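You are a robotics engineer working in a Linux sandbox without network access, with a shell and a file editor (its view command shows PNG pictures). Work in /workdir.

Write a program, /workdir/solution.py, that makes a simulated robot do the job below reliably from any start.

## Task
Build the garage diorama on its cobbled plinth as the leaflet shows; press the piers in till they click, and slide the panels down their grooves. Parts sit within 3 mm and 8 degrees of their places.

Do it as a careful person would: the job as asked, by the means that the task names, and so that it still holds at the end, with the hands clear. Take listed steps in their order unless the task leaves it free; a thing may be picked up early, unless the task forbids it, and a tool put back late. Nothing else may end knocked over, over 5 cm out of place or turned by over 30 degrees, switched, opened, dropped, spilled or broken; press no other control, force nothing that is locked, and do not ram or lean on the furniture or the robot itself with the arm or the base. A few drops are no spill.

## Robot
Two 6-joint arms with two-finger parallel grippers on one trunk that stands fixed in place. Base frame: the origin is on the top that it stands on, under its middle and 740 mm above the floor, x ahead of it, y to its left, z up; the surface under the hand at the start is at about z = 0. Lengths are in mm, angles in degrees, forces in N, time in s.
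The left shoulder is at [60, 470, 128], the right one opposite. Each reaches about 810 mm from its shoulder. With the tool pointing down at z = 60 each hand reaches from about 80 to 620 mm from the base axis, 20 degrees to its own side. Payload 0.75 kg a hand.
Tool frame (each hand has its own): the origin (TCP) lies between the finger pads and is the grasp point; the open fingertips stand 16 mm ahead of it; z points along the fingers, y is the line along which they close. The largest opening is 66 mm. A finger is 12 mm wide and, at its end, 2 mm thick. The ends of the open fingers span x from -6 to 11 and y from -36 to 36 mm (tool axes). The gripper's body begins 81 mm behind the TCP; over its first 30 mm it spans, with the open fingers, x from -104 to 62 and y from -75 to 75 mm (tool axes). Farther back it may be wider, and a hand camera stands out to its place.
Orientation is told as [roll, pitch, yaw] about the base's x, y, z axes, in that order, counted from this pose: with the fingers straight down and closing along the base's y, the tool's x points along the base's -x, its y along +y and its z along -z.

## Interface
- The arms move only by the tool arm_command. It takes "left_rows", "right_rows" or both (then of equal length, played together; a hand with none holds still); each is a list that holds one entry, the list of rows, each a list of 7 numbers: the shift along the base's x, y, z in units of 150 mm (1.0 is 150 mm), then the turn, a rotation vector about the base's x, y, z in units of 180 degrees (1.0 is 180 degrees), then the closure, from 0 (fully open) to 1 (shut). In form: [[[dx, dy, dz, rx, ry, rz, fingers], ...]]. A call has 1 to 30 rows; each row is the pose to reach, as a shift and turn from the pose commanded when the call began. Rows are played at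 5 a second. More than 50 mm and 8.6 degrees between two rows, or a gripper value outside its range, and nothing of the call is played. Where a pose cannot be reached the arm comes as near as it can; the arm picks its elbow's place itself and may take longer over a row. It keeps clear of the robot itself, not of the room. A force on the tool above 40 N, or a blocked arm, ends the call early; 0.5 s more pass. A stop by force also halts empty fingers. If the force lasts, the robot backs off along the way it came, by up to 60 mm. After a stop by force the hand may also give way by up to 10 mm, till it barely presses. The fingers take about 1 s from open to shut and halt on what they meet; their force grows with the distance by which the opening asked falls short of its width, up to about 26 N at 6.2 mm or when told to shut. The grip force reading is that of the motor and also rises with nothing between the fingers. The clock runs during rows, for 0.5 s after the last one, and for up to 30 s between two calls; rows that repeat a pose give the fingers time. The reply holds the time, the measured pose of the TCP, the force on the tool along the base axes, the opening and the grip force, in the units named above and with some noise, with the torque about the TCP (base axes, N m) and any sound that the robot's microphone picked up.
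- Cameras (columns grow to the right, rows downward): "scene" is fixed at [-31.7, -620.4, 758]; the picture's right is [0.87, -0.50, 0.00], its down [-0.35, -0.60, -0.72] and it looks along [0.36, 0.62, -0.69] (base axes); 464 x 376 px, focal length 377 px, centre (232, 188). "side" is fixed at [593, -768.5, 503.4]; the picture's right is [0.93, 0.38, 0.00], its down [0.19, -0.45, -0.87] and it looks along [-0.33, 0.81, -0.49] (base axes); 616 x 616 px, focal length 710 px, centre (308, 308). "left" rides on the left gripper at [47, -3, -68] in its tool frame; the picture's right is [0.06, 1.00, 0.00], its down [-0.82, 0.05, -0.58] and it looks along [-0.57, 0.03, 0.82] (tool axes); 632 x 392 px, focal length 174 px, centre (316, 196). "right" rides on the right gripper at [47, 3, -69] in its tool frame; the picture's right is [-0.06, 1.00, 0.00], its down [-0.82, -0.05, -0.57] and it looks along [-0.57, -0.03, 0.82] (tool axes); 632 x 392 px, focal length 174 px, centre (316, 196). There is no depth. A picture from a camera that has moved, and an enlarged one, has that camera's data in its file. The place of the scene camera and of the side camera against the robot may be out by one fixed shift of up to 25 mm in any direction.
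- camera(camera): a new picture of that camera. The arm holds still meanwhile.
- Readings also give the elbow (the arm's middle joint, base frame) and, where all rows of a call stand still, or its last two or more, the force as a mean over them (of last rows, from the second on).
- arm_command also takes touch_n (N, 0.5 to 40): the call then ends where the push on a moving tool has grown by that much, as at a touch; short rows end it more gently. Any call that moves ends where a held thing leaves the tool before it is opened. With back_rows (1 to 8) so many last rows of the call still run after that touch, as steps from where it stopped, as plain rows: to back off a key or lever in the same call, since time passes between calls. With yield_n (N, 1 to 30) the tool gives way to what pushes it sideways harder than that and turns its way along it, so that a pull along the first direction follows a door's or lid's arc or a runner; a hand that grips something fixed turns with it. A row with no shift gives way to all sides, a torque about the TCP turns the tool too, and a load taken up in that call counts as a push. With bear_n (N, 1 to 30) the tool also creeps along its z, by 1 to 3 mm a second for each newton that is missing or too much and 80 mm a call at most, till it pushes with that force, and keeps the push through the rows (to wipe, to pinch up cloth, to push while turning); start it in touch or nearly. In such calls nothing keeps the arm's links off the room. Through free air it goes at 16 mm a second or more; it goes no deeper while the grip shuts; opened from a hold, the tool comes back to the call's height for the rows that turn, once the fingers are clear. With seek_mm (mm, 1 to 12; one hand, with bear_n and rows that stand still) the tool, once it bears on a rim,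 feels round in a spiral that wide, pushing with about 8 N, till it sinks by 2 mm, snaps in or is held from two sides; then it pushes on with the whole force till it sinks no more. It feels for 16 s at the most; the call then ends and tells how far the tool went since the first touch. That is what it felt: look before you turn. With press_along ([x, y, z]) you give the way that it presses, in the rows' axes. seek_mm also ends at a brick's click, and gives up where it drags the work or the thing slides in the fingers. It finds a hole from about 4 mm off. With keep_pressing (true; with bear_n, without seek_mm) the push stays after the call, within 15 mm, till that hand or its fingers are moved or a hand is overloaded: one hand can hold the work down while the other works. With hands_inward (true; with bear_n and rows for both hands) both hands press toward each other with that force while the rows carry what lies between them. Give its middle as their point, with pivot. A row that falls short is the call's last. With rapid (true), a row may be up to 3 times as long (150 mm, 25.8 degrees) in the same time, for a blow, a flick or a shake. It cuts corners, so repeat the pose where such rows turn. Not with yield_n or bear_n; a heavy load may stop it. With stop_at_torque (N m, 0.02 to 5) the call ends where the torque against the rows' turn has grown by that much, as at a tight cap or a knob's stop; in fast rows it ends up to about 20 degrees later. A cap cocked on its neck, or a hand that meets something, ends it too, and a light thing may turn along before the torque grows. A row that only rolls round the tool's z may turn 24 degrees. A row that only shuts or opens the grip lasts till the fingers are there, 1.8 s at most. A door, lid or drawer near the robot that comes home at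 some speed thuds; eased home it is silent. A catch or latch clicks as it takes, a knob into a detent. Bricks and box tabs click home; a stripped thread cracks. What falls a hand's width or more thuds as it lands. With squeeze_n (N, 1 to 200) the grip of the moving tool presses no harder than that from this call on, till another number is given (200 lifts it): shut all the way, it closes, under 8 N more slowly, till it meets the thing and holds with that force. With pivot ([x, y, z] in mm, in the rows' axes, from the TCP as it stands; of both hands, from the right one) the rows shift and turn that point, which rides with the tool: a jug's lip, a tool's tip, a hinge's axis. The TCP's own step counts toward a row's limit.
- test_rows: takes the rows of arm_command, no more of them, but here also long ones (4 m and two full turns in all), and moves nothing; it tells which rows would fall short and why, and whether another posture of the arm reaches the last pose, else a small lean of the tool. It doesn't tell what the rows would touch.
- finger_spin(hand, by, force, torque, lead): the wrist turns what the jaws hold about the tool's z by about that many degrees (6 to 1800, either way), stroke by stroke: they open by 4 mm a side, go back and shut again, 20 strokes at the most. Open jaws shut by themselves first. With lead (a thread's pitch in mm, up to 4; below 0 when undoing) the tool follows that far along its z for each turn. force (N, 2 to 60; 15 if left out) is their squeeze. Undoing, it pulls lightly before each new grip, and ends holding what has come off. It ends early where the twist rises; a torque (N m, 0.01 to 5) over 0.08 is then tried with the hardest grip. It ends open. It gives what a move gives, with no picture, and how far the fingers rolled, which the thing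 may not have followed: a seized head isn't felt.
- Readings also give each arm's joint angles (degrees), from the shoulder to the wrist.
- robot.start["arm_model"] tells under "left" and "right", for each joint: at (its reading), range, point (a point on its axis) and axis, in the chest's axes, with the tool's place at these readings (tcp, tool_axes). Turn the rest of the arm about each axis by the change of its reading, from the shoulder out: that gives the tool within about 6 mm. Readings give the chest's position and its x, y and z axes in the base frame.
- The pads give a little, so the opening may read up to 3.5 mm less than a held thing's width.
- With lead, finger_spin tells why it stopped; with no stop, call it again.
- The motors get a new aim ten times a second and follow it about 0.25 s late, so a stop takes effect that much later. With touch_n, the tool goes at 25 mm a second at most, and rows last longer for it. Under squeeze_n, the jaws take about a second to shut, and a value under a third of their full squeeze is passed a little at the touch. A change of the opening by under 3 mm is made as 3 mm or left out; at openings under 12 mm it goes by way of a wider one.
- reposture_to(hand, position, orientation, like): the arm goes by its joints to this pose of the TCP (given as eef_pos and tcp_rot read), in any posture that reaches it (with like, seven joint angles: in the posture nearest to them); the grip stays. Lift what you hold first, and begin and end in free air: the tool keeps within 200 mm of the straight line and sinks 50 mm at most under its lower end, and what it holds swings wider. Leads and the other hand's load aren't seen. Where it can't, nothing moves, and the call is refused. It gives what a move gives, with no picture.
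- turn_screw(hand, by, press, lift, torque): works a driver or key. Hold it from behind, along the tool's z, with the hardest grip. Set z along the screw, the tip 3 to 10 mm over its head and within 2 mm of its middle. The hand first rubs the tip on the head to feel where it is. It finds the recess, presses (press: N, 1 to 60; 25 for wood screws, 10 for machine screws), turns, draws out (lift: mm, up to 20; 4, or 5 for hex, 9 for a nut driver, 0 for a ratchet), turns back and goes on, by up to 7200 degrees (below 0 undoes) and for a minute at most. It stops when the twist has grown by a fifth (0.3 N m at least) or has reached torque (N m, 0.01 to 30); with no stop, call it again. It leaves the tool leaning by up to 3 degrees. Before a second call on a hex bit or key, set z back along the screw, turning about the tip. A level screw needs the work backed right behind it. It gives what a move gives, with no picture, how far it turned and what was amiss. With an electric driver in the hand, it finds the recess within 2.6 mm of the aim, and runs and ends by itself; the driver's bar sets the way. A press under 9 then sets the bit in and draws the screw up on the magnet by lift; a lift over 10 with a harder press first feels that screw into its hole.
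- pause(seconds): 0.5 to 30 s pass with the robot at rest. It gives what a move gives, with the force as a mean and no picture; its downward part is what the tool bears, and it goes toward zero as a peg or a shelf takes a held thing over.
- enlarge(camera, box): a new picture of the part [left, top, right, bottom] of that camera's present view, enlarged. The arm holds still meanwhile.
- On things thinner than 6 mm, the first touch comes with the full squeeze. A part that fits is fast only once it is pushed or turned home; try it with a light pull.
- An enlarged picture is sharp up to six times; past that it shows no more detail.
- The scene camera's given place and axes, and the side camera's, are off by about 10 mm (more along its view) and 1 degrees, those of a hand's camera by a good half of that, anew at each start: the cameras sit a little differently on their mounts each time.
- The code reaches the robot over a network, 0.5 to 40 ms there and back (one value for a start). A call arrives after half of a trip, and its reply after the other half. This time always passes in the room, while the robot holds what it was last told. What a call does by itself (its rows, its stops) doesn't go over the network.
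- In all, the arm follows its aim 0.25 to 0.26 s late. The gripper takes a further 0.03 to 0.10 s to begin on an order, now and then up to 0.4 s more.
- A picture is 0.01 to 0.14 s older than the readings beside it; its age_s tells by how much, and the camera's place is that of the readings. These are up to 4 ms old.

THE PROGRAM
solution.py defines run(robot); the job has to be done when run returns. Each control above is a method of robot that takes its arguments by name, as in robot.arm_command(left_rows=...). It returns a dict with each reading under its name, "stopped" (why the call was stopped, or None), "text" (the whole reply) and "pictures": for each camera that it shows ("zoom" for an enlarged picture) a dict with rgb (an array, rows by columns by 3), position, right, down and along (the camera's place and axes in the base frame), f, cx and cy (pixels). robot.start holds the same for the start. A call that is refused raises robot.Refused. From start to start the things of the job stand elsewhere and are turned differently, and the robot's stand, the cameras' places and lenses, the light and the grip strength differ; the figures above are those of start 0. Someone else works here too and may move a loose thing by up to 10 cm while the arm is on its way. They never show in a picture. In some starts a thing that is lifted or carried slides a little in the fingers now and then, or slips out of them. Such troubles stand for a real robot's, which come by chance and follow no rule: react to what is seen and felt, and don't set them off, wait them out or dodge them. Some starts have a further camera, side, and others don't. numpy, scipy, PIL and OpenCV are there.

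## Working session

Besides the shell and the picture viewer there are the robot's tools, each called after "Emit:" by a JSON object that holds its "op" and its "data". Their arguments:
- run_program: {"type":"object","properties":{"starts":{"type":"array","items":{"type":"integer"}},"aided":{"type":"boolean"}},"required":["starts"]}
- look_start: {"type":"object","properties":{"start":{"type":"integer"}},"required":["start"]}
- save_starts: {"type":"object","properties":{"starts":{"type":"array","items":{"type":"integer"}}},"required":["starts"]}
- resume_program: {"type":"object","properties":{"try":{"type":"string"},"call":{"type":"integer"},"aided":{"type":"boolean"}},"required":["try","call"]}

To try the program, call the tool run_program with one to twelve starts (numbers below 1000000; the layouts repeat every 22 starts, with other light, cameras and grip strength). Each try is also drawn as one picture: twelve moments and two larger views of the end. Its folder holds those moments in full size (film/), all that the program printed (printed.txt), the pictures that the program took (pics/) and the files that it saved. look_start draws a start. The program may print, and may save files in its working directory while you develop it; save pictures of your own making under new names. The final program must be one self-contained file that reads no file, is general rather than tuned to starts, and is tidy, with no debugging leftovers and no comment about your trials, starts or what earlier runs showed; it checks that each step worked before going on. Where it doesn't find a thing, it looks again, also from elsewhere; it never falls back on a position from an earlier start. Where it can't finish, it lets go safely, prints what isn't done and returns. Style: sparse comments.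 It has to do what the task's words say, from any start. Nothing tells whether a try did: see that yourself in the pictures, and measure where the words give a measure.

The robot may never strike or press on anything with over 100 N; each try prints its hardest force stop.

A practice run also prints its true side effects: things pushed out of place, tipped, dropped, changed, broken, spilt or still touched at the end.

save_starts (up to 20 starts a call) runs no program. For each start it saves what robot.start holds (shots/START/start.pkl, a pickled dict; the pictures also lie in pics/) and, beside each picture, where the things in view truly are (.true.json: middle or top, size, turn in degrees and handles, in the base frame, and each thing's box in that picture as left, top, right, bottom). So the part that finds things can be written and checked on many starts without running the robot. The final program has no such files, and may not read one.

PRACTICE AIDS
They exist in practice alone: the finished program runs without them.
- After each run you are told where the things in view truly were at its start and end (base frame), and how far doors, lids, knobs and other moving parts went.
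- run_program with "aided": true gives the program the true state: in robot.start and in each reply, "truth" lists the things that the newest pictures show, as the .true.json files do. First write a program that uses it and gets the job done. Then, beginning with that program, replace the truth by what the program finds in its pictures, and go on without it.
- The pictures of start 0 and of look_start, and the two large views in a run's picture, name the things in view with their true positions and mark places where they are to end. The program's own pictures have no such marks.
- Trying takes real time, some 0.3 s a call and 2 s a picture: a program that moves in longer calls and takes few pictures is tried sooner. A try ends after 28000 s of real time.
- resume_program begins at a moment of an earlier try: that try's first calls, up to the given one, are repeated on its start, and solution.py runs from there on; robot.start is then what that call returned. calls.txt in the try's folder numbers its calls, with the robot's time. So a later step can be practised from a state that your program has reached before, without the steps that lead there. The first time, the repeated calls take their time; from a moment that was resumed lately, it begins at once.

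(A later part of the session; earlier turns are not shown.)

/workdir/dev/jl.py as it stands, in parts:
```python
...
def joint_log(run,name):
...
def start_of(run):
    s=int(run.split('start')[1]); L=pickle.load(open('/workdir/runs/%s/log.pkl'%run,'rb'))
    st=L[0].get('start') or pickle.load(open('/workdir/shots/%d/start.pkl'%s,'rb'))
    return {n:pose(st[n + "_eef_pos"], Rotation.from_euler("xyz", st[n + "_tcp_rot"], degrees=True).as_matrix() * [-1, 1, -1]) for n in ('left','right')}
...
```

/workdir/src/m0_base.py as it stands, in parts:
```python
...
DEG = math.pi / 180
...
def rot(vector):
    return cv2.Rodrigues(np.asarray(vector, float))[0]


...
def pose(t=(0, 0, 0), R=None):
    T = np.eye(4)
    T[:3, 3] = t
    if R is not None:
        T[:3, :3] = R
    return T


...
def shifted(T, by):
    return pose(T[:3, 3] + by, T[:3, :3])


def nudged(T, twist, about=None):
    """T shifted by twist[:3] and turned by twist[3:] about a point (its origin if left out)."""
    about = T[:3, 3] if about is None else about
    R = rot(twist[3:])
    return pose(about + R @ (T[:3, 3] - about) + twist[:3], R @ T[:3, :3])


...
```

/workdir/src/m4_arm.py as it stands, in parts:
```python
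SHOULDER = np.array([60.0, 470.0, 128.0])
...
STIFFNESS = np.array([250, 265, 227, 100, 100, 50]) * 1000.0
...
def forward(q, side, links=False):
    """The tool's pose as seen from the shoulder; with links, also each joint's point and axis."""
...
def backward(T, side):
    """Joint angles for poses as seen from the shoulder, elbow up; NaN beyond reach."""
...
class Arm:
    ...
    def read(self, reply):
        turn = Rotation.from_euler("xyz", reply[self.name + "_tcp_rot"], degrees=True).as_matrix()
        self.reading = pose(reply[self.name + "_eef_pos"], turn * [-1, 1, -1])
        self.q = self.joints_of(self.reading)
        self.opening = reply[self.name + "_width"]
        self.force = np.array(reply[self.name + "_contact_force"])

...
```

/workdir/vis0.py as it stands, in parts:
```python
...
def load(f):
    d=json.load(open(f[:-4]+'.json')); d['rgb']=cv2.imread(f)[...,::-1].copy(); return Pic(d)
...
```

View /workdir/v/a.png

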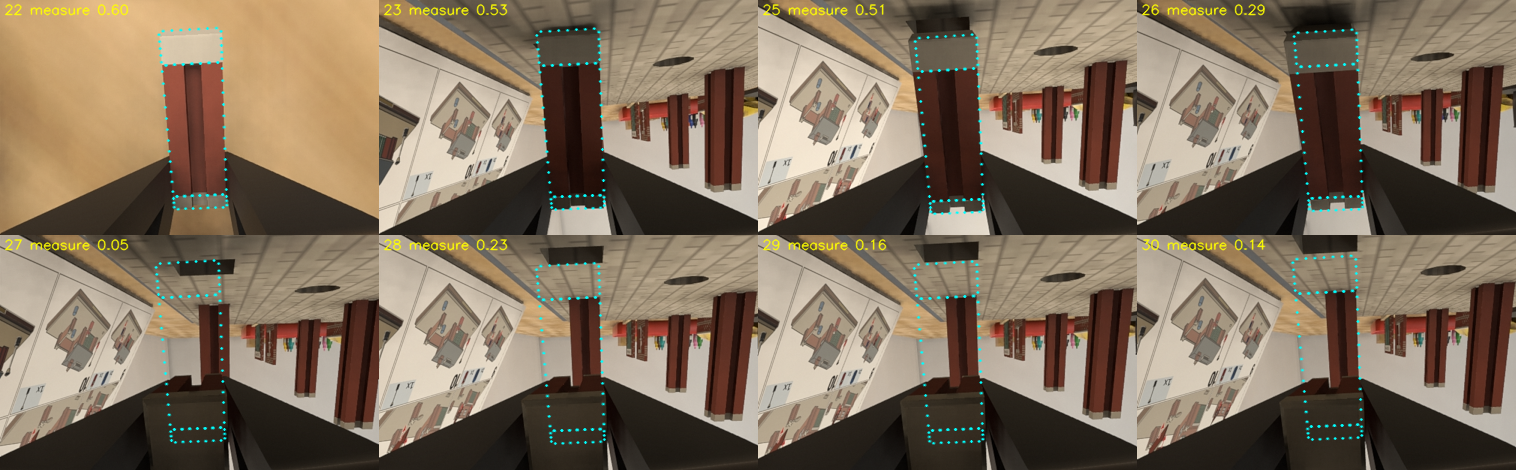

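```bash
cd /workdir && cat > dev/jl4.py <<'EOF'
__name__='x'
exec(open('/workdir/dev/jl.py').read())
def levers(q,side):
    T,p,a=forward(q,side,True); out=[]
    for c,js in ((p[2],2),(p[3],3),(p[3]+T[:3,2]*100,6),(p[3]+T[:3,0]*100,6)):
        t=(np.cross(a,c-p)[:,2])/300; t[js:]=0; out.append(t)
    return np.array(out).T
S=[]
for run in ['021_start0','020_start0']+['018_start%d'%k for k in (1,3,4,5,6,7,8)]:
  S0=start_of(run)
  for name in ('left','right'):
    side=1 if name=='right' else -1; sh=SHOULDER*[1,-side,1]
    L=pickle.load(open('/workdir/runs/%s/log.pkl'%run,'rb')); rows={e['n']:e['args'].get(name+'_rows') for e in L}
    E=[e for e in joint_log(run,name) if e['before'] is not None and (e['n']<290 or run<'02') and (e['T'][2,3]>118 or e['w']>22) and e['rows']>1]
    W=[]
    for e in E:
        R=np.array(rows[e['n']][0]); R=R[np.abs(R-R[-1])[:,:6].max(1)>1e-9]; last=np.array(rows[e['n']][0][-1]); prev=R[-1] if len(R) else last*0
        c0=nudged(e['cmd'],-np.r_[last[:3]*150,last[3:6]*np.pi]); d=e['aim']-backward(shifted(nudged(c0,np.r_[prev[:3]*150,prev[3:6]*np.pi]),-sh),side)
        W.append(np.sign(d)*(np.abs(d)>.6*DEG)*(np.sign(d)==np.sign(e['q']-e['before']))*(np.abs(e['q']-e['before'])>1*DEG))
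    Q=np.array([e['q'] for e in E])
    S.append(dict(run=run,side=side,sh=sh,G=np.array([levers(q,side) for q in Q]),Q=Q,W=np.array(W),C=np.array([e['cmd'] for e in E])))
K=(STIFFNESS[1]/STIFFNESS)
def res(x,full=False):
    out=[]
    for i,s in enumerate(S):
        o=x[20+6*i:26+6*i]; D=s['C']@pose((0,0,0),rot(o[3:]*DEG)); D[:,:3,3]+=o[:3]-s['sh']
        sag=(s['G']@x[:4])*K
        r=(backward(D,s['side'])-s['Q'])/DEG-sag-s['W']*(x[4:10]+x[10:16]*np.abs(sag))
        w=np.minimum(1,np.sin((s['Q'][:,2]-.197)/2)/.6)[:,None]
        out.append(np.where(s['W']!=0,r,np.nan) if full else np.nan_to_num((r*w)[s['W']!=0]))
    return out if full else np.r_[np.concatenate(out),x[:20]/10,x[20:]/30]
f=least_squares(res,np.zeros(20+6*len(S)),loss='soft_l1',f_scale=.2); x=f.x
print('grav',x[:4],'fric',x[4:10],'load',x[10:16]); print(x[20:].reshape(-1,6)[:6])
R=res(x,True); A=np.concatenate(R); W=np.concatenate([s['W'] for s in S]); Q=np.concatenate([s['Q'] for s in S]); print('n',np.isfinite(A).sum(0),'sd',np.nanstd(A,0))
for lo,hi in ((20,50),(50,70),(70,100),(100,170)): m=(Q[:,2]/DEG>lo)&(Q[:,2]/DEG<hi); print(lo,m.sum(),'mean',np.nanmean(A[m],0),'fr',np.nanmean((A*W)[m],0),'sd',np.nanstd(A[m],0))
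for r,s in list(zip(R,S))[::2]: print(s['run'],np.nanmean(r*s['W'],0),np.nanmean(r,0))
EOF
python3 dev/jl4.py 2>&1 | cut -c1-200
```

```text
grav [ 0.43  0.25  0.25 -0.01] fric [0.08 0.31 0.2  0.13 0.21 0.19] load [ 0.    0.47  0.41  1.38 -0.26  0.34]
[[ 0.38 -0.3   5.46  0.73 -0.81 -0.  ]
 [ 0.07  0.05 10.34 -1.01 -0.67 -0.01]
 [ 0.6  -0.55  5.58  0.76 -0.82 -0.01]
 [ 0.26 -0.6  10.14 -1.13 -0.63  0.04]
 [-0.31  0.52  4.4   0.46 -0.74  0.01]
 [ 0.04 -0.17 10.1  -1.17 -0.66 -0.01]]
n [494 538 849 362 786 636] sd [0.18 0.22 0.32 0.14 0.24 0.22]
20 21 mean [-0.06 -0.06 -0.12  0.06  0.16  0.01] fr [-0.19 -0.13 -0.15 -0.01 -0.03  0.05] sd [0.28 0.67 1.03 0.13 0.46 0.31]
50 128 mean [ 0.01 -0.07  0.06  0.04  0.01 -0.02] fr [-0.1  -0.01 -0.01  0.02  0.02 -0.  ] sd [0.19 0.22 0.38 0.12 0.27 0.2 ]
70 471 mean [-0.    0.02 -0.02  0.01  0.01 -0.01] fr [-0.01  0.02  0.   -0.01  0.01 -0.01] sd [0.16 0.19 0.28 0.14 0.23 0.2 ]
100 350 mean [ 0.   -0.03  0.03 -0.01 -0.01  0.02] fr [ 0.04 -0.01  0.02  0.   -0.01  0.  ] sd [0.2  0.19 0.21 0.15 0.21 0.26]
021_start0 [ 0.02  0.   -0.03  0.    0.04 -0.01] [ 0.01  0.04 -0.07  0.01  0.07 -0.03]
020_start0 [-0.05 -0.13 -0.18 -0.07 -0.06 -0.05] [-0.01 -0.12  0.12  0.02  0.    0.03]
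018_start1 [-0.02 -0.    0.03  0.04  0.05 -0.06] [-0.   -0.    0.02  0.01  0.   -0.01]
018_start3 [-0.05  0.04  0.06  0.01  0.03 -0.04] [-0.01  0.02 -0.01  0.01 -0.01 -0.  ]
018_start4 [-0.02  0.05  0.02  0.05 -0.04  0.  ] [ 0.03 -0.01  0.01  0.02  0.01  0.02]
018_start5 [ 0.03 -0.   -0.    0.03  0.07  0.  ] [-0.01 -0.02  0.01 -0.02  0.    0.  ]
018_start6 [-0.    0.01 -0.02  0.   -0.01 -0.02] [ 0.01  0.   -0.01  0.02  0.    0.01]
018_start7 [-0.07 -0.04 -0.03  0.03  0.04  0.05] [ 0.01 -0.06 -0.02  0.01 -0.04 -0.  ]
018_start8 [-0.02  0.01 -0.04 -0.01 -0.06 -0.03] [ 0.02  0.01  0.   -0.02  0.   -0.01]
```

```bash
cd /workdir && wc -l src/*.py && ls dev runs | head -100
```

```text
   95 src/m0_base.py
  170 src/m1_kit.py
  220 src/m2_view.py
  110 src/m3_fit.py
  260 src/m4_arm.py
  163 src/m5_find.py
  213 src/m6_plan.py
  158 src/m7_bench.py
  231 src/m8_carry.py
 1620 total
dev:
_state.py
d1.py
d2.py
d3.py
d4.py
d5.py
d6.py
d7.py
d8.py
ed.py
embed.py
g1.py
hook.py
jl.py
jl2.py
jl3.py
jl4.py
lib.py
res.py
sf.py
t_a.py
t_find.py
t_fit.py
t_k.py
t_l.py
t_l2.py
t_mat.py
t_mat2.py
t_mount.py
t_plan.py
t_plan2.py
t_res.py
t_srv.py
t_srv2.py
trace.py
truth.py
util.py

runs:
002_start1
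004_start2
005_start2
006_start2
007_start2
007_start9
008_start9
009_start9
010_start2
010_start9
011_start2
011_start9
012_start2
013_start2
014_start2
015_start2
016_start2
017_start2
018_start0
018_start1
018_start3
018_start4
018_start5
018_start6
018_start7
018_start8
019_start2
020_start0
021_start0
022_start0
```

```bash
cd /workdir && cat src/m0_base.py src/m1_kit.py src/m4_arm.py
```

```text
"""Builds the garage diorama with two arms. Lengths are in mm, angles in radians.

All places are measured in the frame of the cutting mat: the origin lies on the table under
its middle and x runs along its short side, away from the robot.
"""
import functools
import itertools
import math

import cv2
import numpy as np
from scipy import ndimage
from scipy.optimize import least_squares
from scipy.spatial import ConvexHull
from scipy.spatial.transform import Rotation

DEG = math.pi / 180
X, Y, Z = np.eye(3)


class Trouble(Exception):
    """A step did not work."""


def norm(v):
    return np.linalg.norm(v, axis=-1)


def unit(v):
    v = np.asarray(v, float)
    return v / np.maximum(norm(v), 1e-12)[..., None]


def rot(vector):
    return cv2.Rodrigues(np.asarray(vector, float))[0]


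def rotvec(R):
    return Rotation.from_matrix(R).as_rotvec()


def rot_y(a):
    c, s = math.cos(a), math.sin(a)
    return np.array([[c, 0, s], [0, 1, 0], [-s, 0, c]])


def rot_z(a):
    c, s = math.cos(a), math.sin(a)
    return np.array([[c, -s, 0], [s, c, 0], [0, 0, 1]])


def pose(t=(0, 0, 0), R=None):
    T = np.eye(4)
    T[:3, 3] = t
    if R is not None:
        T[:3, :3] = R
    return T


def inv(T):
    return pose(-T[:3, 3] @ T[:3, :3], T[:3, :3].T)


def apply(T, points):
    return np.asarray(points, float) @ T[:3, :3].T + T[:3, 3]


def shifted(T, by):
    return pose(T[:3, 3] + by, T[:3, :3])


def nudged(T, twist, about=None):
    """T shifted by twist[:3] and turned by twist[3:] about a point (its origin if left out)."""
    about = T[:3, 3] if about is None else about
    R = rot(twist[3:])
    return pose(about + R @ (T[:3, 3] - about) + twist[:3], R @ T[:3, :3])


def gap(A, B):
    """The twist that takes B to A."""
    return np.r_[A[:3, 3] - B[:3, 3], rotvec(A[:3, :3] @ B[:3, :3].T)]


def squared_up(M):
    u, _, vt = np.linalg.svd(np.asarray(M, float))
    return u @ vt


def heading(T):
    return math.atan2(T[1, 0], T[0, 0])


def pointing(yaw, tilt=0.0, roll=0.0):
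    """Tool axes: down, camera behind the fingers as seen along yaw, wrist leant back by tilt."""
    return rot_z(yaw) @ rot(X * roll) @ rot_y(math.pi - tilt)


BRICK, BLUE, GREEN, BLACK, PALE, SLATE, HOLE, ANY, HAND_PAINT = range(9)


def box(wide, long, low, high, paint, x=0.0, y=0.0):
    return np.array(list(itertools.product((x - wide / 2, x + wide / 2), (y - long / 2, y + long / 2),
                                           (low, high)))), paint


def turned(profile, paint, x=0.0, y=0.0):
    """A round solid from (diameter, height) pairs."""
    angles = np.arange(12) * math.pi / 6
    return np.array([[x + d / 2 * math.cos(a), y + d / 2 * math.sin(a), z] for d, z in profile for a in angles]), paint


def gable(wide, long, low, eaves, ridge, paint, y=0.0):
    return np.r_[box(wide, long, low, eaves, paint, 0, y)[0], [[0, y - long / 2, ridge], [0, y + long / 2, ridge]]], paint


class Shape:
    """A union of painted convex solids."""

    def __init__(self, solids):
        self.solids = solids
        self.paints = np.array([paint for _, paint in solids])
        self.corners = np.concatenate([corners for corners, _ in solids])
        self.middle = (self.corners.min(0) + self.corners.max(0)) / 2
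        self.radius = norm(self.corners - self.middle).max()
        planes, marks = [], []
        for corners, _ in solids:
            hull = ConvexHull(corners)
            planes.append(np.unique(hull.equations.round(5) + 0.0, axis=0))
            for i, k in itertools.product(range(len(hull.simplices)), range(3)):
                j = hull.neighbors[i, k]
                if j > i and hull.equations[i, :3] @ hull.equations[j, :3] < 0.9999:
                    a, b = corners[np.delete(hull.simplices[i], k)]
                    count = int(1.3 * norm(b - a) ** 0.6) + 1
                    marks += [[a + (b - a) * (n + 0.5) / count, unit(b - a), *hull.equations[[i, j], :3]]
                              for n in range(count)]
        self.planes = np.concatenate(planes)
        self.owner = np.repeat(np.arange(len(solids)), [len(p) for p in planes])
        self.first = np.searchsorted(self.owner, np.arange(len(solids)))
        self.marks = np.array(marks)

    def outside(self, points):
        """About how far points lie outside each solid."""
        return np.maximum.reduceat(points @ self.planes[:, :3].T + self.planes[:, 3], self.first, -1)

    def cast(self, T, origin, rays):
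        """Distance, paint and normal of what unit rays meet first when the shape stands at T."""
        origin, rays = apply(inv(T), origin), rays @ T[:3, :3]
        reach, paint, normal = np.full(len(rays), np.inf), np.full(len(rays), ANY), np.zeros((len(rays), 3))
        near = np.flatnonzero(norm(np.cross(rays, self.middle - origin)) < self.radius)
        if len(near):
            slope = rays[near] @ self.planes[:, :3].T + 1e-12
            t = -(self.planes[:, :3] @ origin + self.planes[:, 3]) / slope
            entries = np.where(slope < 0, t, -np.inf)
            enter = np.maximum.reduceat(entries, self.first, 1)
            enter[(enter < 0) | (enter > np.minimum.reduceat(np.where(slope > 0, t, np.inf), self.first, 1))] = np.inf
            solid = enter.argmin(1)
            face = np.where(self.owner == solid[:, None], entries, -np.inf).argmax(1)
            reach[near], normal[near] = enter.min(1), self.planes[face, :3] @ T[:3, :3].T
            paint[near] = np.where(reach[near] < np.inf, self.paints[solid], ANY)
        return reach, paint, normal

    def filled(self, step, margin=0.0):
        """A lattice of points over the shape's bounding box."""
        low, high = self.corners.min(0) - margin, self.corners.max(0) + margin
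        counts = np.ceil((high - low) / step).astype(int)
        return low + (np.indices(counts).reshape(3, -1).T + 0.5) * (high - low) / counts


class Kind(Shape):
    """A sort of part: its origin lies under its middle as it stands."""

    def __init__(self, name, solids, turns, holds, play, lying=False, clicks=False):
        super().__init__(solids)
        self.name, self.turns, self.holds, self.play, self.clicks = name, turns, holds, play, clicks
        self.rests = [np.eye(3)] + [rot_y(math.pi / 2)] * lying
        self.height = self.corners[:, 2].max()


def pier(name, height):
    solids = [box(16, 16, 0, 8, PALE), box(16, 16, 8, height - 4, BRICK), box(16, 16, height - 4, height, PALE)]
    holds = [(X, 16, (height - 9) * Z, 0, 130), (X, 16, height / 2 * Z, 50, 130)]
    return Kind(name, solids, 4, holds, (1.2, 1.2, 8), True, True)


def panel(name, long, high, trim, windows=()):
    for y in windows:
        trim = trim + [box(4.1, 22, 28, 54, ANY, 0, y), box(5.6, 26, 25, 28, PALE, 0, y), box(5.6, 26, 54, 57, PALE, 0, y)]
    return Kind(name, [box(4, long, 0, high, BRICK)] + trim, 2, [(X, 4, (high - 8) * Z, 0, 60)], (0.55, 1.5, long / 2))


# A hold is a closing direction, the width there, its place and the least and greatest lean of the hand.
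TALL_PIER, SHORT_PIER = pier("tall pier", 76), pier("short pier", 48)
DOOR = panel("door panel", 100, 68, [box(4.1, 60, 0, 52, GREEN), box(5, 68, 52, 61, PALE)])
LONG_WINDOW = panel("long window panel", 100, 68, [], (-22, 22))
SHORT_WINDOW = panel("short window panel", 70, 68, [], (0,))
YARD_WALL = panel("yard panel", 70, 36, [box(5.4, 60, 34, 36.6, PALE)])
ROOF = Kind("roof", [box(102, 132, 0, 6, ANY), gable(112, 138, 6, 6.5, 31, SLATE),
                     box(16, 42, 27, 41, PALE, 0, 12), gable(22, 46, 41, 42, 46, SLATE, 12),
                     box(20, 20, 25, 38, BRICK, 0, -42), box(13.6, 13.6, 37, 38.05, HOLE, 0, -42)],
            1, [(s * X, 22, (0, 12, 41), 0, 60) for s in (1, -1)], (0.8, 0.8, 60))
CHIMNEY = Kind("chimney", [box(13, 13, 0, 24, BRICK), box(15, 15, 24, 26.5, PALE), turned([(6.5, 26.5), (6.5, 34)], BRICK)],
               4, [(X, 13, 18 * Z, 0, 130)], (1.2, 1.2, 7), True)
DRUM = Kind("drum", [turned([(16.7, 0), (16.7, 26)], BLUE)], 24, [(X, 16.4, 18.5 * Z, 0, 130)], (1.2, 1.2, 0), True)
PUMP = Kind("pump", [box(13, 18, 0, 49, BRICK), box(13.6, 12, 33, 44, PALE), turned([(11, 49), (11, 58), (4.5, 62)], PALE)],
            2, [(Y, 18, 39 * Z, 0, 130), (X, 13, 39 * Z, 0, 130)], (1.2, 1.2, 9), True)
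LANTERN = Kind("lantern", [turned([(13, 0), (13, 25), (4.2, 29)], BLACK), turned([(4.2, 29), (4.2, 87)], BLACK),
                           turned([(7, 87), (10, 99)], PALE), turned([(15, 99), (15, 100), (1, 106)], BLACK)],
               24, [(X, 13, 20 * Z, 35, 130), (X, 4.2, 52 * Z, 30, 130)], (1.2, 1.2, 0), True)

PLINTH_TOP = 29.0
SOCKET = 8.0
PIER_SPOTS = [(65, 0), (65, 110), (-15, 0), (-15, 110), (65, -80), (-15, -80)]
DRUM_SPOTS, PUMP_SPOT, LANTERN_SPOT = [(22, -40), (-55, -112)], (-60, 12), (-62, 122)
PLINTH = Shape([box(180, 290, 5, 21, ANY), box(174, 284, 21, PLINTH_TOP, PALE), box(13.6, 18.6, 21, 29.05, HOLE, *PUMP_SPOT)]
               + [box(16.6, 16.6, 21, 29.05, HOLE, *spot) for spot in PIER_SPOTS]
               + [turned([(17.7, 21), (17.7, 29.05)], HOLE, *spot) for spot in DRUM_SPOTS]
               + [turned([(14.2, 21), (14.2, 29.05)], HOLE, *LANTERN_SPOT)])


class Place:
    """Where a part belongs on the plinth; entries are the heights over it at which the part enters its seats."""

    def __init__(self, kind, x, y, z, *entries, yaw=0):
        self.kind, self.entries = kind, entries
        self.T = pose([x, y, z], rot_z(yaw * DEG))


# In the leaflet's order.
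PLACES = ([Place(kind, *spot, PLINTH_TOP - SOCKET, SOCKET) for kind, spot in zip([TALL_PIER] * 4 + [SHORT_PIER] * 2, PIER_SPOTS)]
          + [Place(LONG_WINDOW, 65, 55, PLINTH_TOP, 68), Place(DOOR, -15, 55, PLINTH_TOP, 68),
             Place(SHORT_WINDOW, 25, 0, PLINTH_TOP, 68, yaw=90), Place(SHORT_WINDOW, 25, 110, PLINTH_TOP, 68, yaw=90),
             Place(YARD_WALL, 65, -40, PLINTH_TOP, 68, 40), Place(YARD_WALL, 25, -80, PLINTH_TOP, 40, yaw=90),
             Place(ROOF, 25, 55, 91, 6), Place(CHIMNEY, 25, 13, 121, 8)]
          + [Place(kind, *spot, PLINTH_TOP - SOCKET, SOCKET)
             for kind, spot in zip([DRUM, DRUM, PUMP, LANTERN], [*DRUM_SPOTS, PUMP_SPOT, LANTERN_SPOT])])


def finger(opening, side):
    sections = [(16, -3, 7.5, 2), (-10, -12, 16.5, 10), (-30, -20, 24, 20), (-45, -26, 30, 26), (-70, -20, 20, 27)]
    return np.array([[(x - 2) * (1 - y / 60) + 2, side * (opening / 2 + y), z] for z, back, front, thick in sections
                     for x in (back, front) for y in (0, thick)]), HAND_PAINT


@functools.lru_cache(None)
def hand_shape(opening):
    """Fingers, rail, camera, housing and wrist, in the tool's frame."""
    return Shape([finger(opening, 1), finger(opening, -1), box(40, 152, -102, -72, HAND_PAINT),
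                  box(24, 44, -95, -72, HAND_PAINT, 53), box(85, 54, -140, -88, HAND_PAINT, -82.5),
                  box(80, 70, -200, -102, HAND_PAINT)])


class Thing:
    """A shape at a pose."""

    def __init__(self, shape, T):
        self.shape, self.T = shape, T
        self.fit = self.evidence = 0.0

    @property
    def lying(self):
        return self.T[2, 2] < 0.5

    @property
    def middle(self):
        return apply(self.T, self.shape.middle)


SHOULDER = np.array([60.0, 470.0, 128.0])
UPPER_ARM = np.array([60.0, 0.0, 300.0])
FOREARM = 300.0
HAND = 199.7
JOINT_LOW = np.array([-170, -100, 16, -170, 14, -171]) * DEG
JOINT_HIGH = np.array([170, 66, 172, 170, 122, 171]) * DEG
DEAD_BAND = np.array([0.12, 0.7, 0.3, 0.15, 0.2, 0.15]) * DEG
SAG = np.array([0, -0.3, -0.3, 0, 0.15, 0]) * DEG
WIDENING = np.array([0.25, 0.45, 0.25, 0.25, 0.25, 0.25])
JOINT_SETS = np.array(list(itertools.product((0, 1), repeat=6))[1:])
STIFFNESS = np.array([250, 265, 227, 100, 100, 50]) * 1000.0
FULL_OPENING = 66.0
READING_NOISE = np.r_[[0.15] * 3, [0.04 * DEG] * 3]
FINE = np.r_[0.5, 0.5, 1.5, 0.6 * DEG, 0.6 * DEG, 0.4 * DEG]
SHAKE = np.array([0.1, 0.15, 0.25, 0.12, 0.2, 0.15]) * DEG


def forward(q, side, links=False):
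    """The tool's pose as seen from the shoulder; with links, also each joint's point and axis."""
    turret = rot_z(side * q[0])
    elbow = turret @ rot_y(q[1]) @ UPPER_ARM
    fore = turret @ rot_y(q[1] + q[2])
    wrist = elbow + fore[:, 2] * FOREARM
    rolled = fore @ rot_z(side * q[3])
    R = rolled @ rot_y(q[4]) @ rot_z(side * q[5])
    T = pose(wrist + R[:, 2] * HAND, R)
    if not links:
        return T
    points = np.array([0 * Z, 0 * Z, elbow, wrist, wrist, wrist])
    axes = np.array([side * Z, turret[:, 1], turret[:, 1], side * fore[:, 2], rolled[:, 1], side * R[:, 2]])
    return T, points, axes


def backward(T, side):
    """Joint angles for poses as seen from the shoulder, elbow up; NaN beyond reach."""
    wrist = T[..., :3, 3] - T[..., :3, 2] * HAND
    x, y, z = np.moveaxis(wrist, -1, 0)
    upper, lean = norm(UPPER_ARM), math.atan2(UPPER_ARM[0], UPPER_ARM[2])
    cosine = (norm(wrist) ** 2 - upper ** 2 - FOREARM ** 2) / (2 * upper * FOREARM)
    bend = np.arccos(np.where(np.abs(cosine) <= 1, cosine, np.nan))
    turn = np.arctan2(y, x)
    lift = np.arctan2(np.hypot(x, y), z) - lean - np.arctan2(FOREARM * np.sin(bend), upper + FOREARM * cosine)
    c, s, cp, sp = np.cos(turn), np.sin(turn), np.cos(lift + bend + lean), np.sin(lift + bend + lean)
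    fore = np.stack([c * cp, s * cp, -sp, -s, c, 0 * c, c * sp, s * sp, cp], -1).reshape(*c.shape, 3, 3)
    W = fore @ T[..., :3, :3]
    return np.stack([side * turn, lift, bend + lean, side * np.arctan2(W[..., 1, 2], W[..., 0, 2]),
                     np.arccos(np.clip(W[..., 2, 2], -1, 1)), side * np.arctan2(W[..., 2, 1], -W[..., 2, 0])], -1)


class Arm:
    """One arm, with a model of where its tool and camera truly are."""

    def __init__(self, robot, name):
        self.robot, self.name = robot, name
        self.side = 1 if name == "right" else -1
        self.shoulder = SHOULDER * [1, -self.side, 1]
        self.closure = 0.0
        self.heard = False
        self.grey = np.zeros(2)
        self.read(robot.start)
        self.aim, self.band = self.q, SAG + np.array([-DEAD_BAND, DEAD_BAND])
        self.lens = View(robot.start["pictures"][name], name)
        self.told_mount = inv(self.reading) @ self.lens.told
        self.base, self.offsets, self.mount = pose(self.shoulder), np.zeros(6), self.told_mount

    def read(self, reply):
        turn = Rotation.from_euler("xyz", reply[self.name + "_tcp_rot"], degrees=True).as_matrix()
        self.reading = pose(reply[self.name + "_eef_pos"], turn * [-1, 1, -1])
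        self.q = self.joints_of(self.reading)
        self.opening = reply[self.name + "_width"]
        self.force = np.array(reply[self.name + "_contact_force"])

    def joints_of(self, reading):
        return backward(shifted(reading, -self.shoulder), self.side)

    def tool(self, q=None):
        return self.base @ forward((self.q if q is None else q) + self.offsets, self.side)

    def joints_for(self, T):
        return backward(inv(self.base) @ T, self.side) - self.offsets

    def solve(self, T):
        """Joint readings that bring the tool to T."""
        q = self.joints_for(T)
        if not ((q > JOINT_LOW) & (q < JOINT_HIGH)).all():
            raise Trouble("the %s arm cannot reach that far" % self.name)
        return q

    def strain(self, poses):
        """A cost that grows toward the joints' limits, the stretched arm and the straight wrist."""
        q = self.joints_for(poses)
        room = np.minimum(q - JOINT_LOW, JOINT_HIGH - q) / DEG
        room[..., 2] = np.minimum(room[..., 2], (q[..., 2] + self.offsets[2] - JOINT_LOW[2]) / DEG)
        cost = (np.maximum(1 - room / [20, 15, 45, 20, 25, 20], 0) ** 2).sum(-1)
        return np.where((room > [3, 4, 9, 5, 4, 4]).all(-1), 1.5 * cost, np.inf)

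    def jacobian(self, point):
        _, points, axes = forward(self.q + self.offsets, self.side, True)
        axes = axes @ self.base[:3, :3].T
        return np.r_[np.cross(axes, point - apply(self.base, points)).T, axes.T]

    def lead(self, way):
        """How far the aims must lie from the joints to move them that way (-1 to 1)."""
        return self.band.mean(0) + way * (self.band[1] - self.band[0]) / 2

    def learn(self, way, short):
        """Shifts and widens the joints' dead bands by what a move fell short."""
        middle = self.band.mean(0) + (1 - WIDENING) * short
        half = (self.band[1] - self.band[0]) / 2 + WIDENING * way * short
        half = np.clip(half, 0.6 * DEAD_BAND, 3 * DEAD_BAND)
        self.band = np.array([middle - half, middle + half])

    def send(self, aims, **options):
        """Plays joint aims as rows."""
        queue = []
        for a, b in zip([self.aim, *aims], aims):
            step = gap(forward(b, self.side), forward(a, self.side))
            count = int(max(norm(step[:3]) / 45, norm(step[3:]) / (7.8 * DEG))) + 1
            queue += [a + (b - a) * k / count for k in range(1, count + 1)]
        while True:
            now, queue = (queue, []) if len(queue) <= 30 else (queue[:24], queue[24:])
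            start = forward(self.aim, self.side)
            steps = [gap(forward(aim, self.side), start) for aim in now]
            rows = [[*(s[:3] / 150).tolist(), *(s[3:] / math.pi).tolist(), self.closure] for s in steps]
            reply = self.robot.arm_command(**{self.name + "_rows": [rows]}, **options)
            self.read(reply)
            self.aim = self.q if reply["stopped"] else now[-1]
            self.heard |= "heard:" in reply["text"]
            if reply["stopped"] or not queue:
                return reply

    def follow(self, path, learn=True, **options):
        """Moves through joint positions, aiming ahead by each joint's dead band."""
        before = np.vstack([self.q, *path[:-1]])
        aims = list(path + self.lead(np.clip((path - before) / (0.05 * DEG), -1, 1)))
        if self.send(aims + aims[-1:], **options)["stopped"]:
            raise Trouble("the %s arm met something" % self.name)
        way = np.trunc(np.clip((path[-1] - before[-1]) / (0.05 * DEG), -1, 1))
        if learn:
            self.learn(way, 0.5 * np.abs(way) * np.clip(path[-1] - self.q, -3 * DEAD_BAND, 3 * DEAD_BAND))

    def sweep(self, a, b):
        """Joint positions from a to b, a row apart."""
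        poses = [self.tool(a + (b - a) * k / 8) for k in range(9)]
        steps = np.array([gap(after, before) for before, after in zip(poses, poses[1:])])
        count = int(8 * max(norm(steps[:, :3]).max() / 34, norm(steps[:, 3:]).max() / (6.5 * DEG))) + 1
        return [a + (b - a) * k / count for k in range(1, count + 1)]

    def swing(self, q):
        """A move by the joints, for free air."""
        self.follow(self.sweep(self.q, q))

    def raised(self, q, by):
        """The joints for a tool so much higher, drawn in toward the shoulder where it must be."""
        T = self.tool(q)
        inward = unit((self.base[:3, 3] - T[:3, 3]) * [1, 1, 0])
        poses = np.array([shifted(T, by * Z + inward * k) for k in np.linspace(0, by, 9)])
        costs = self.strain(poses) + np.linspace(0, 1.5, 9)
        return self.joints_for(poses[costs.argmin()]) if by > 0 and costs.min() < np.inf else q

    def line(self, T, step=15.0, **options):
        """A straight move."""
        start = self.tool()
        twist = gap(T, start)
        count = int(max(norm(twist[:3]) / step, norm(twist[3:]) / (5 * DEG))) + 1
        self.follow([self.solve(nudged(start, twist * k / count)) for k in range(1, count + 1)], **options)

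    def miss(self, T, tip):
        now = self.tool()
        return np.r_[apply(T, tip) - apply(now, tip), gap(T, now)[3:]]

    def drive(self, change, learn=1.0, push=0.0):
        """One short move of some joints; the others rest in the middle of their dead bands."""
        way, before = np.sign(change), self.q
        force = -push * self.jacobian(self.tool()[:3, 3])[2] / STIFFNESS
        self.send([self.q + change + self.lead(way) + force])
        moved = self.q - before
        stuck = way * (way * moved < 0.02 * DEG) * 0.2 * DEAD_BAND
        self.learn(way, learn * (0.35 * np.clip(change - moved, -2 * DEAD_BAND, 2 * DEAD_BAND) + stuck))

    def correction(self, T, tip, within):
        """The change of as few joints as will do, since each joint that moves lands a little off."""
        scale = np.kron(np.eye(2), within[1].T) / within[0][:, None]
        error, J = scale @ self.miss(T, tip), scale @ self.jacobian(apply(self.tool(), tip))
        changes = np.linalg.pinv(J * JOINT_SETS[:, None]) @ error * JOINT_SETS
        cost = ((error - changes @ J.T) ** 2).sum(1) + JOINT_SETS @ (0.1 + 0.03 * norm(J.T * SHAKE[:, None]) ** 2)
        return np.abs(error).max(), changes[cost.argmin()]

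    def settle(self, T, tip=(0, 0, 0), within=FINE, axes=np.eye(3), tries=15):
        """Trims the joints until a point of the tool stands at its place."""
        for attempt in range(tries):
            worst, change = self.correction(T, tip, (within, axes))
            if worst < 1 + max(0, attempt - 6) / 8:
                return True
            self.drive(change)
        return False

    def grip(self, opening, rows=1, **options):
        self.closure = float(np.clip(1 - opening / FULL_OPENING, 0, 1))
        return self.send([self.aim] * rows, **options)

    def view_of(self, picture):
        view = View(picture, self.name)
        view.q = self.joints_of(view.told @ inv(self.told_mount))
        view.hand = Thing(hand_shape(round(min(self.opening + 1, FULL_OPENING))), None)
        return self.place(view)

    def place(self, view):
        view.grey, view.hand.T = self.grey, self.tool(view.q)
        view.T = view.hand.T @ self.mount
        return view

    def look(self):
        return self.view_of(self.robot.camera(camera=self.name)["pictures"][self.name])

    def look_at(self, points):
        """An enlarged picture of some points."""
        lens = self.lens
        lens.T = self.tool() @ self.mount
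        uv = np.clip(lens.project(np.reshape(points, (-1, 3))), 0, lens.size)
        size = lens.size * np.clip((1.15 * np.ptp(uv, axis=0) / lens.size).max() + 0.04, 1 / 5, 1)
        corner = np.clip((uv.min(0) + uv.max(0) - size) / 2, 0, lens.size - size)
        reply = self.robot.enlarge(camera=self.name, box=[*corner.tolist(), *(corner + size).tolist()])
        return self.view_of(reply["pictures"]["zoom"])

    def calibrate(self, views):
        """Fits the joints' offsets, the camera's mount and the shoulder's place to the mat's grid."""
        found = [(view.q, *place) for view in views for place in [place_by_grid(view)] if place]
        if len(found) < 7:
            raise Trouble("the %s hand's camera does not find the mat's grid" % self.name)
        base, offsets, mount = self.base, self.offsets, self.mount
        spread = np.r_[[4 * DEG] * 6, [6] * 3, [0.7 * DEG] * 3, 60, 60, 8, 0.7 * DEG, 0.7 * DEG, 6 * DEG]
        covers = np.array([cover for _, _, cover in found]) + np.diag(READING_NOISE ** 2)

        def misses(x):
            x = x * spread
            self.offsets, self.mount, self.base = offsets + x[:6], nudged(mount, x[6:12]), nudged(base, x[12:])
            return np.array([gap(T, self.tool(q) @ self.mount) for q, T, _ in found])

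        # The grid repeats, so views count with their place only once their square is certain.
        waiting, squares, x = np.ones(len(found), bool), np.zeros((len(found), 6)), np.zeros(18)
        while True:
            loose = waiting[:, None, None] * np.diag([1e6, 1e6, 0, 0, 0, 0])
            W = np.linalg.cholesky(np.linalg.inv(covers + loose))
            fit = least_squares(lambda x: np.r_[np.einsum("nji,nj->ni", W, misses(x) - squares).ravel(), x], x,
                                loss="soft_l1", f_scale=2, max_nfev=12)
            x = fit.x
            now = misses(x)
            if not waiting.any():
                break
            J = np.stack([(misses(x + 1e-4 * e) - now)[:, :2] / 1e-4 for e in np.eye(18)], -1)
            doubt = np.einsum("nai,ij,naj->n", J, np.linalg.inv(fit.jac.T @ fit.jac), J)
            sure = waiting & (doubt <= max(doubt[waiting].min(), 4))
            squares[sure, :2] = np.round(now[sure, :2] / GRID) * GRID
            waiting &= ~sure
        self.base = shifted(self.base, np.r_[whole_squares([self.place(view) for view in views]), 0])
        for view in views:
            self.place(view)
```

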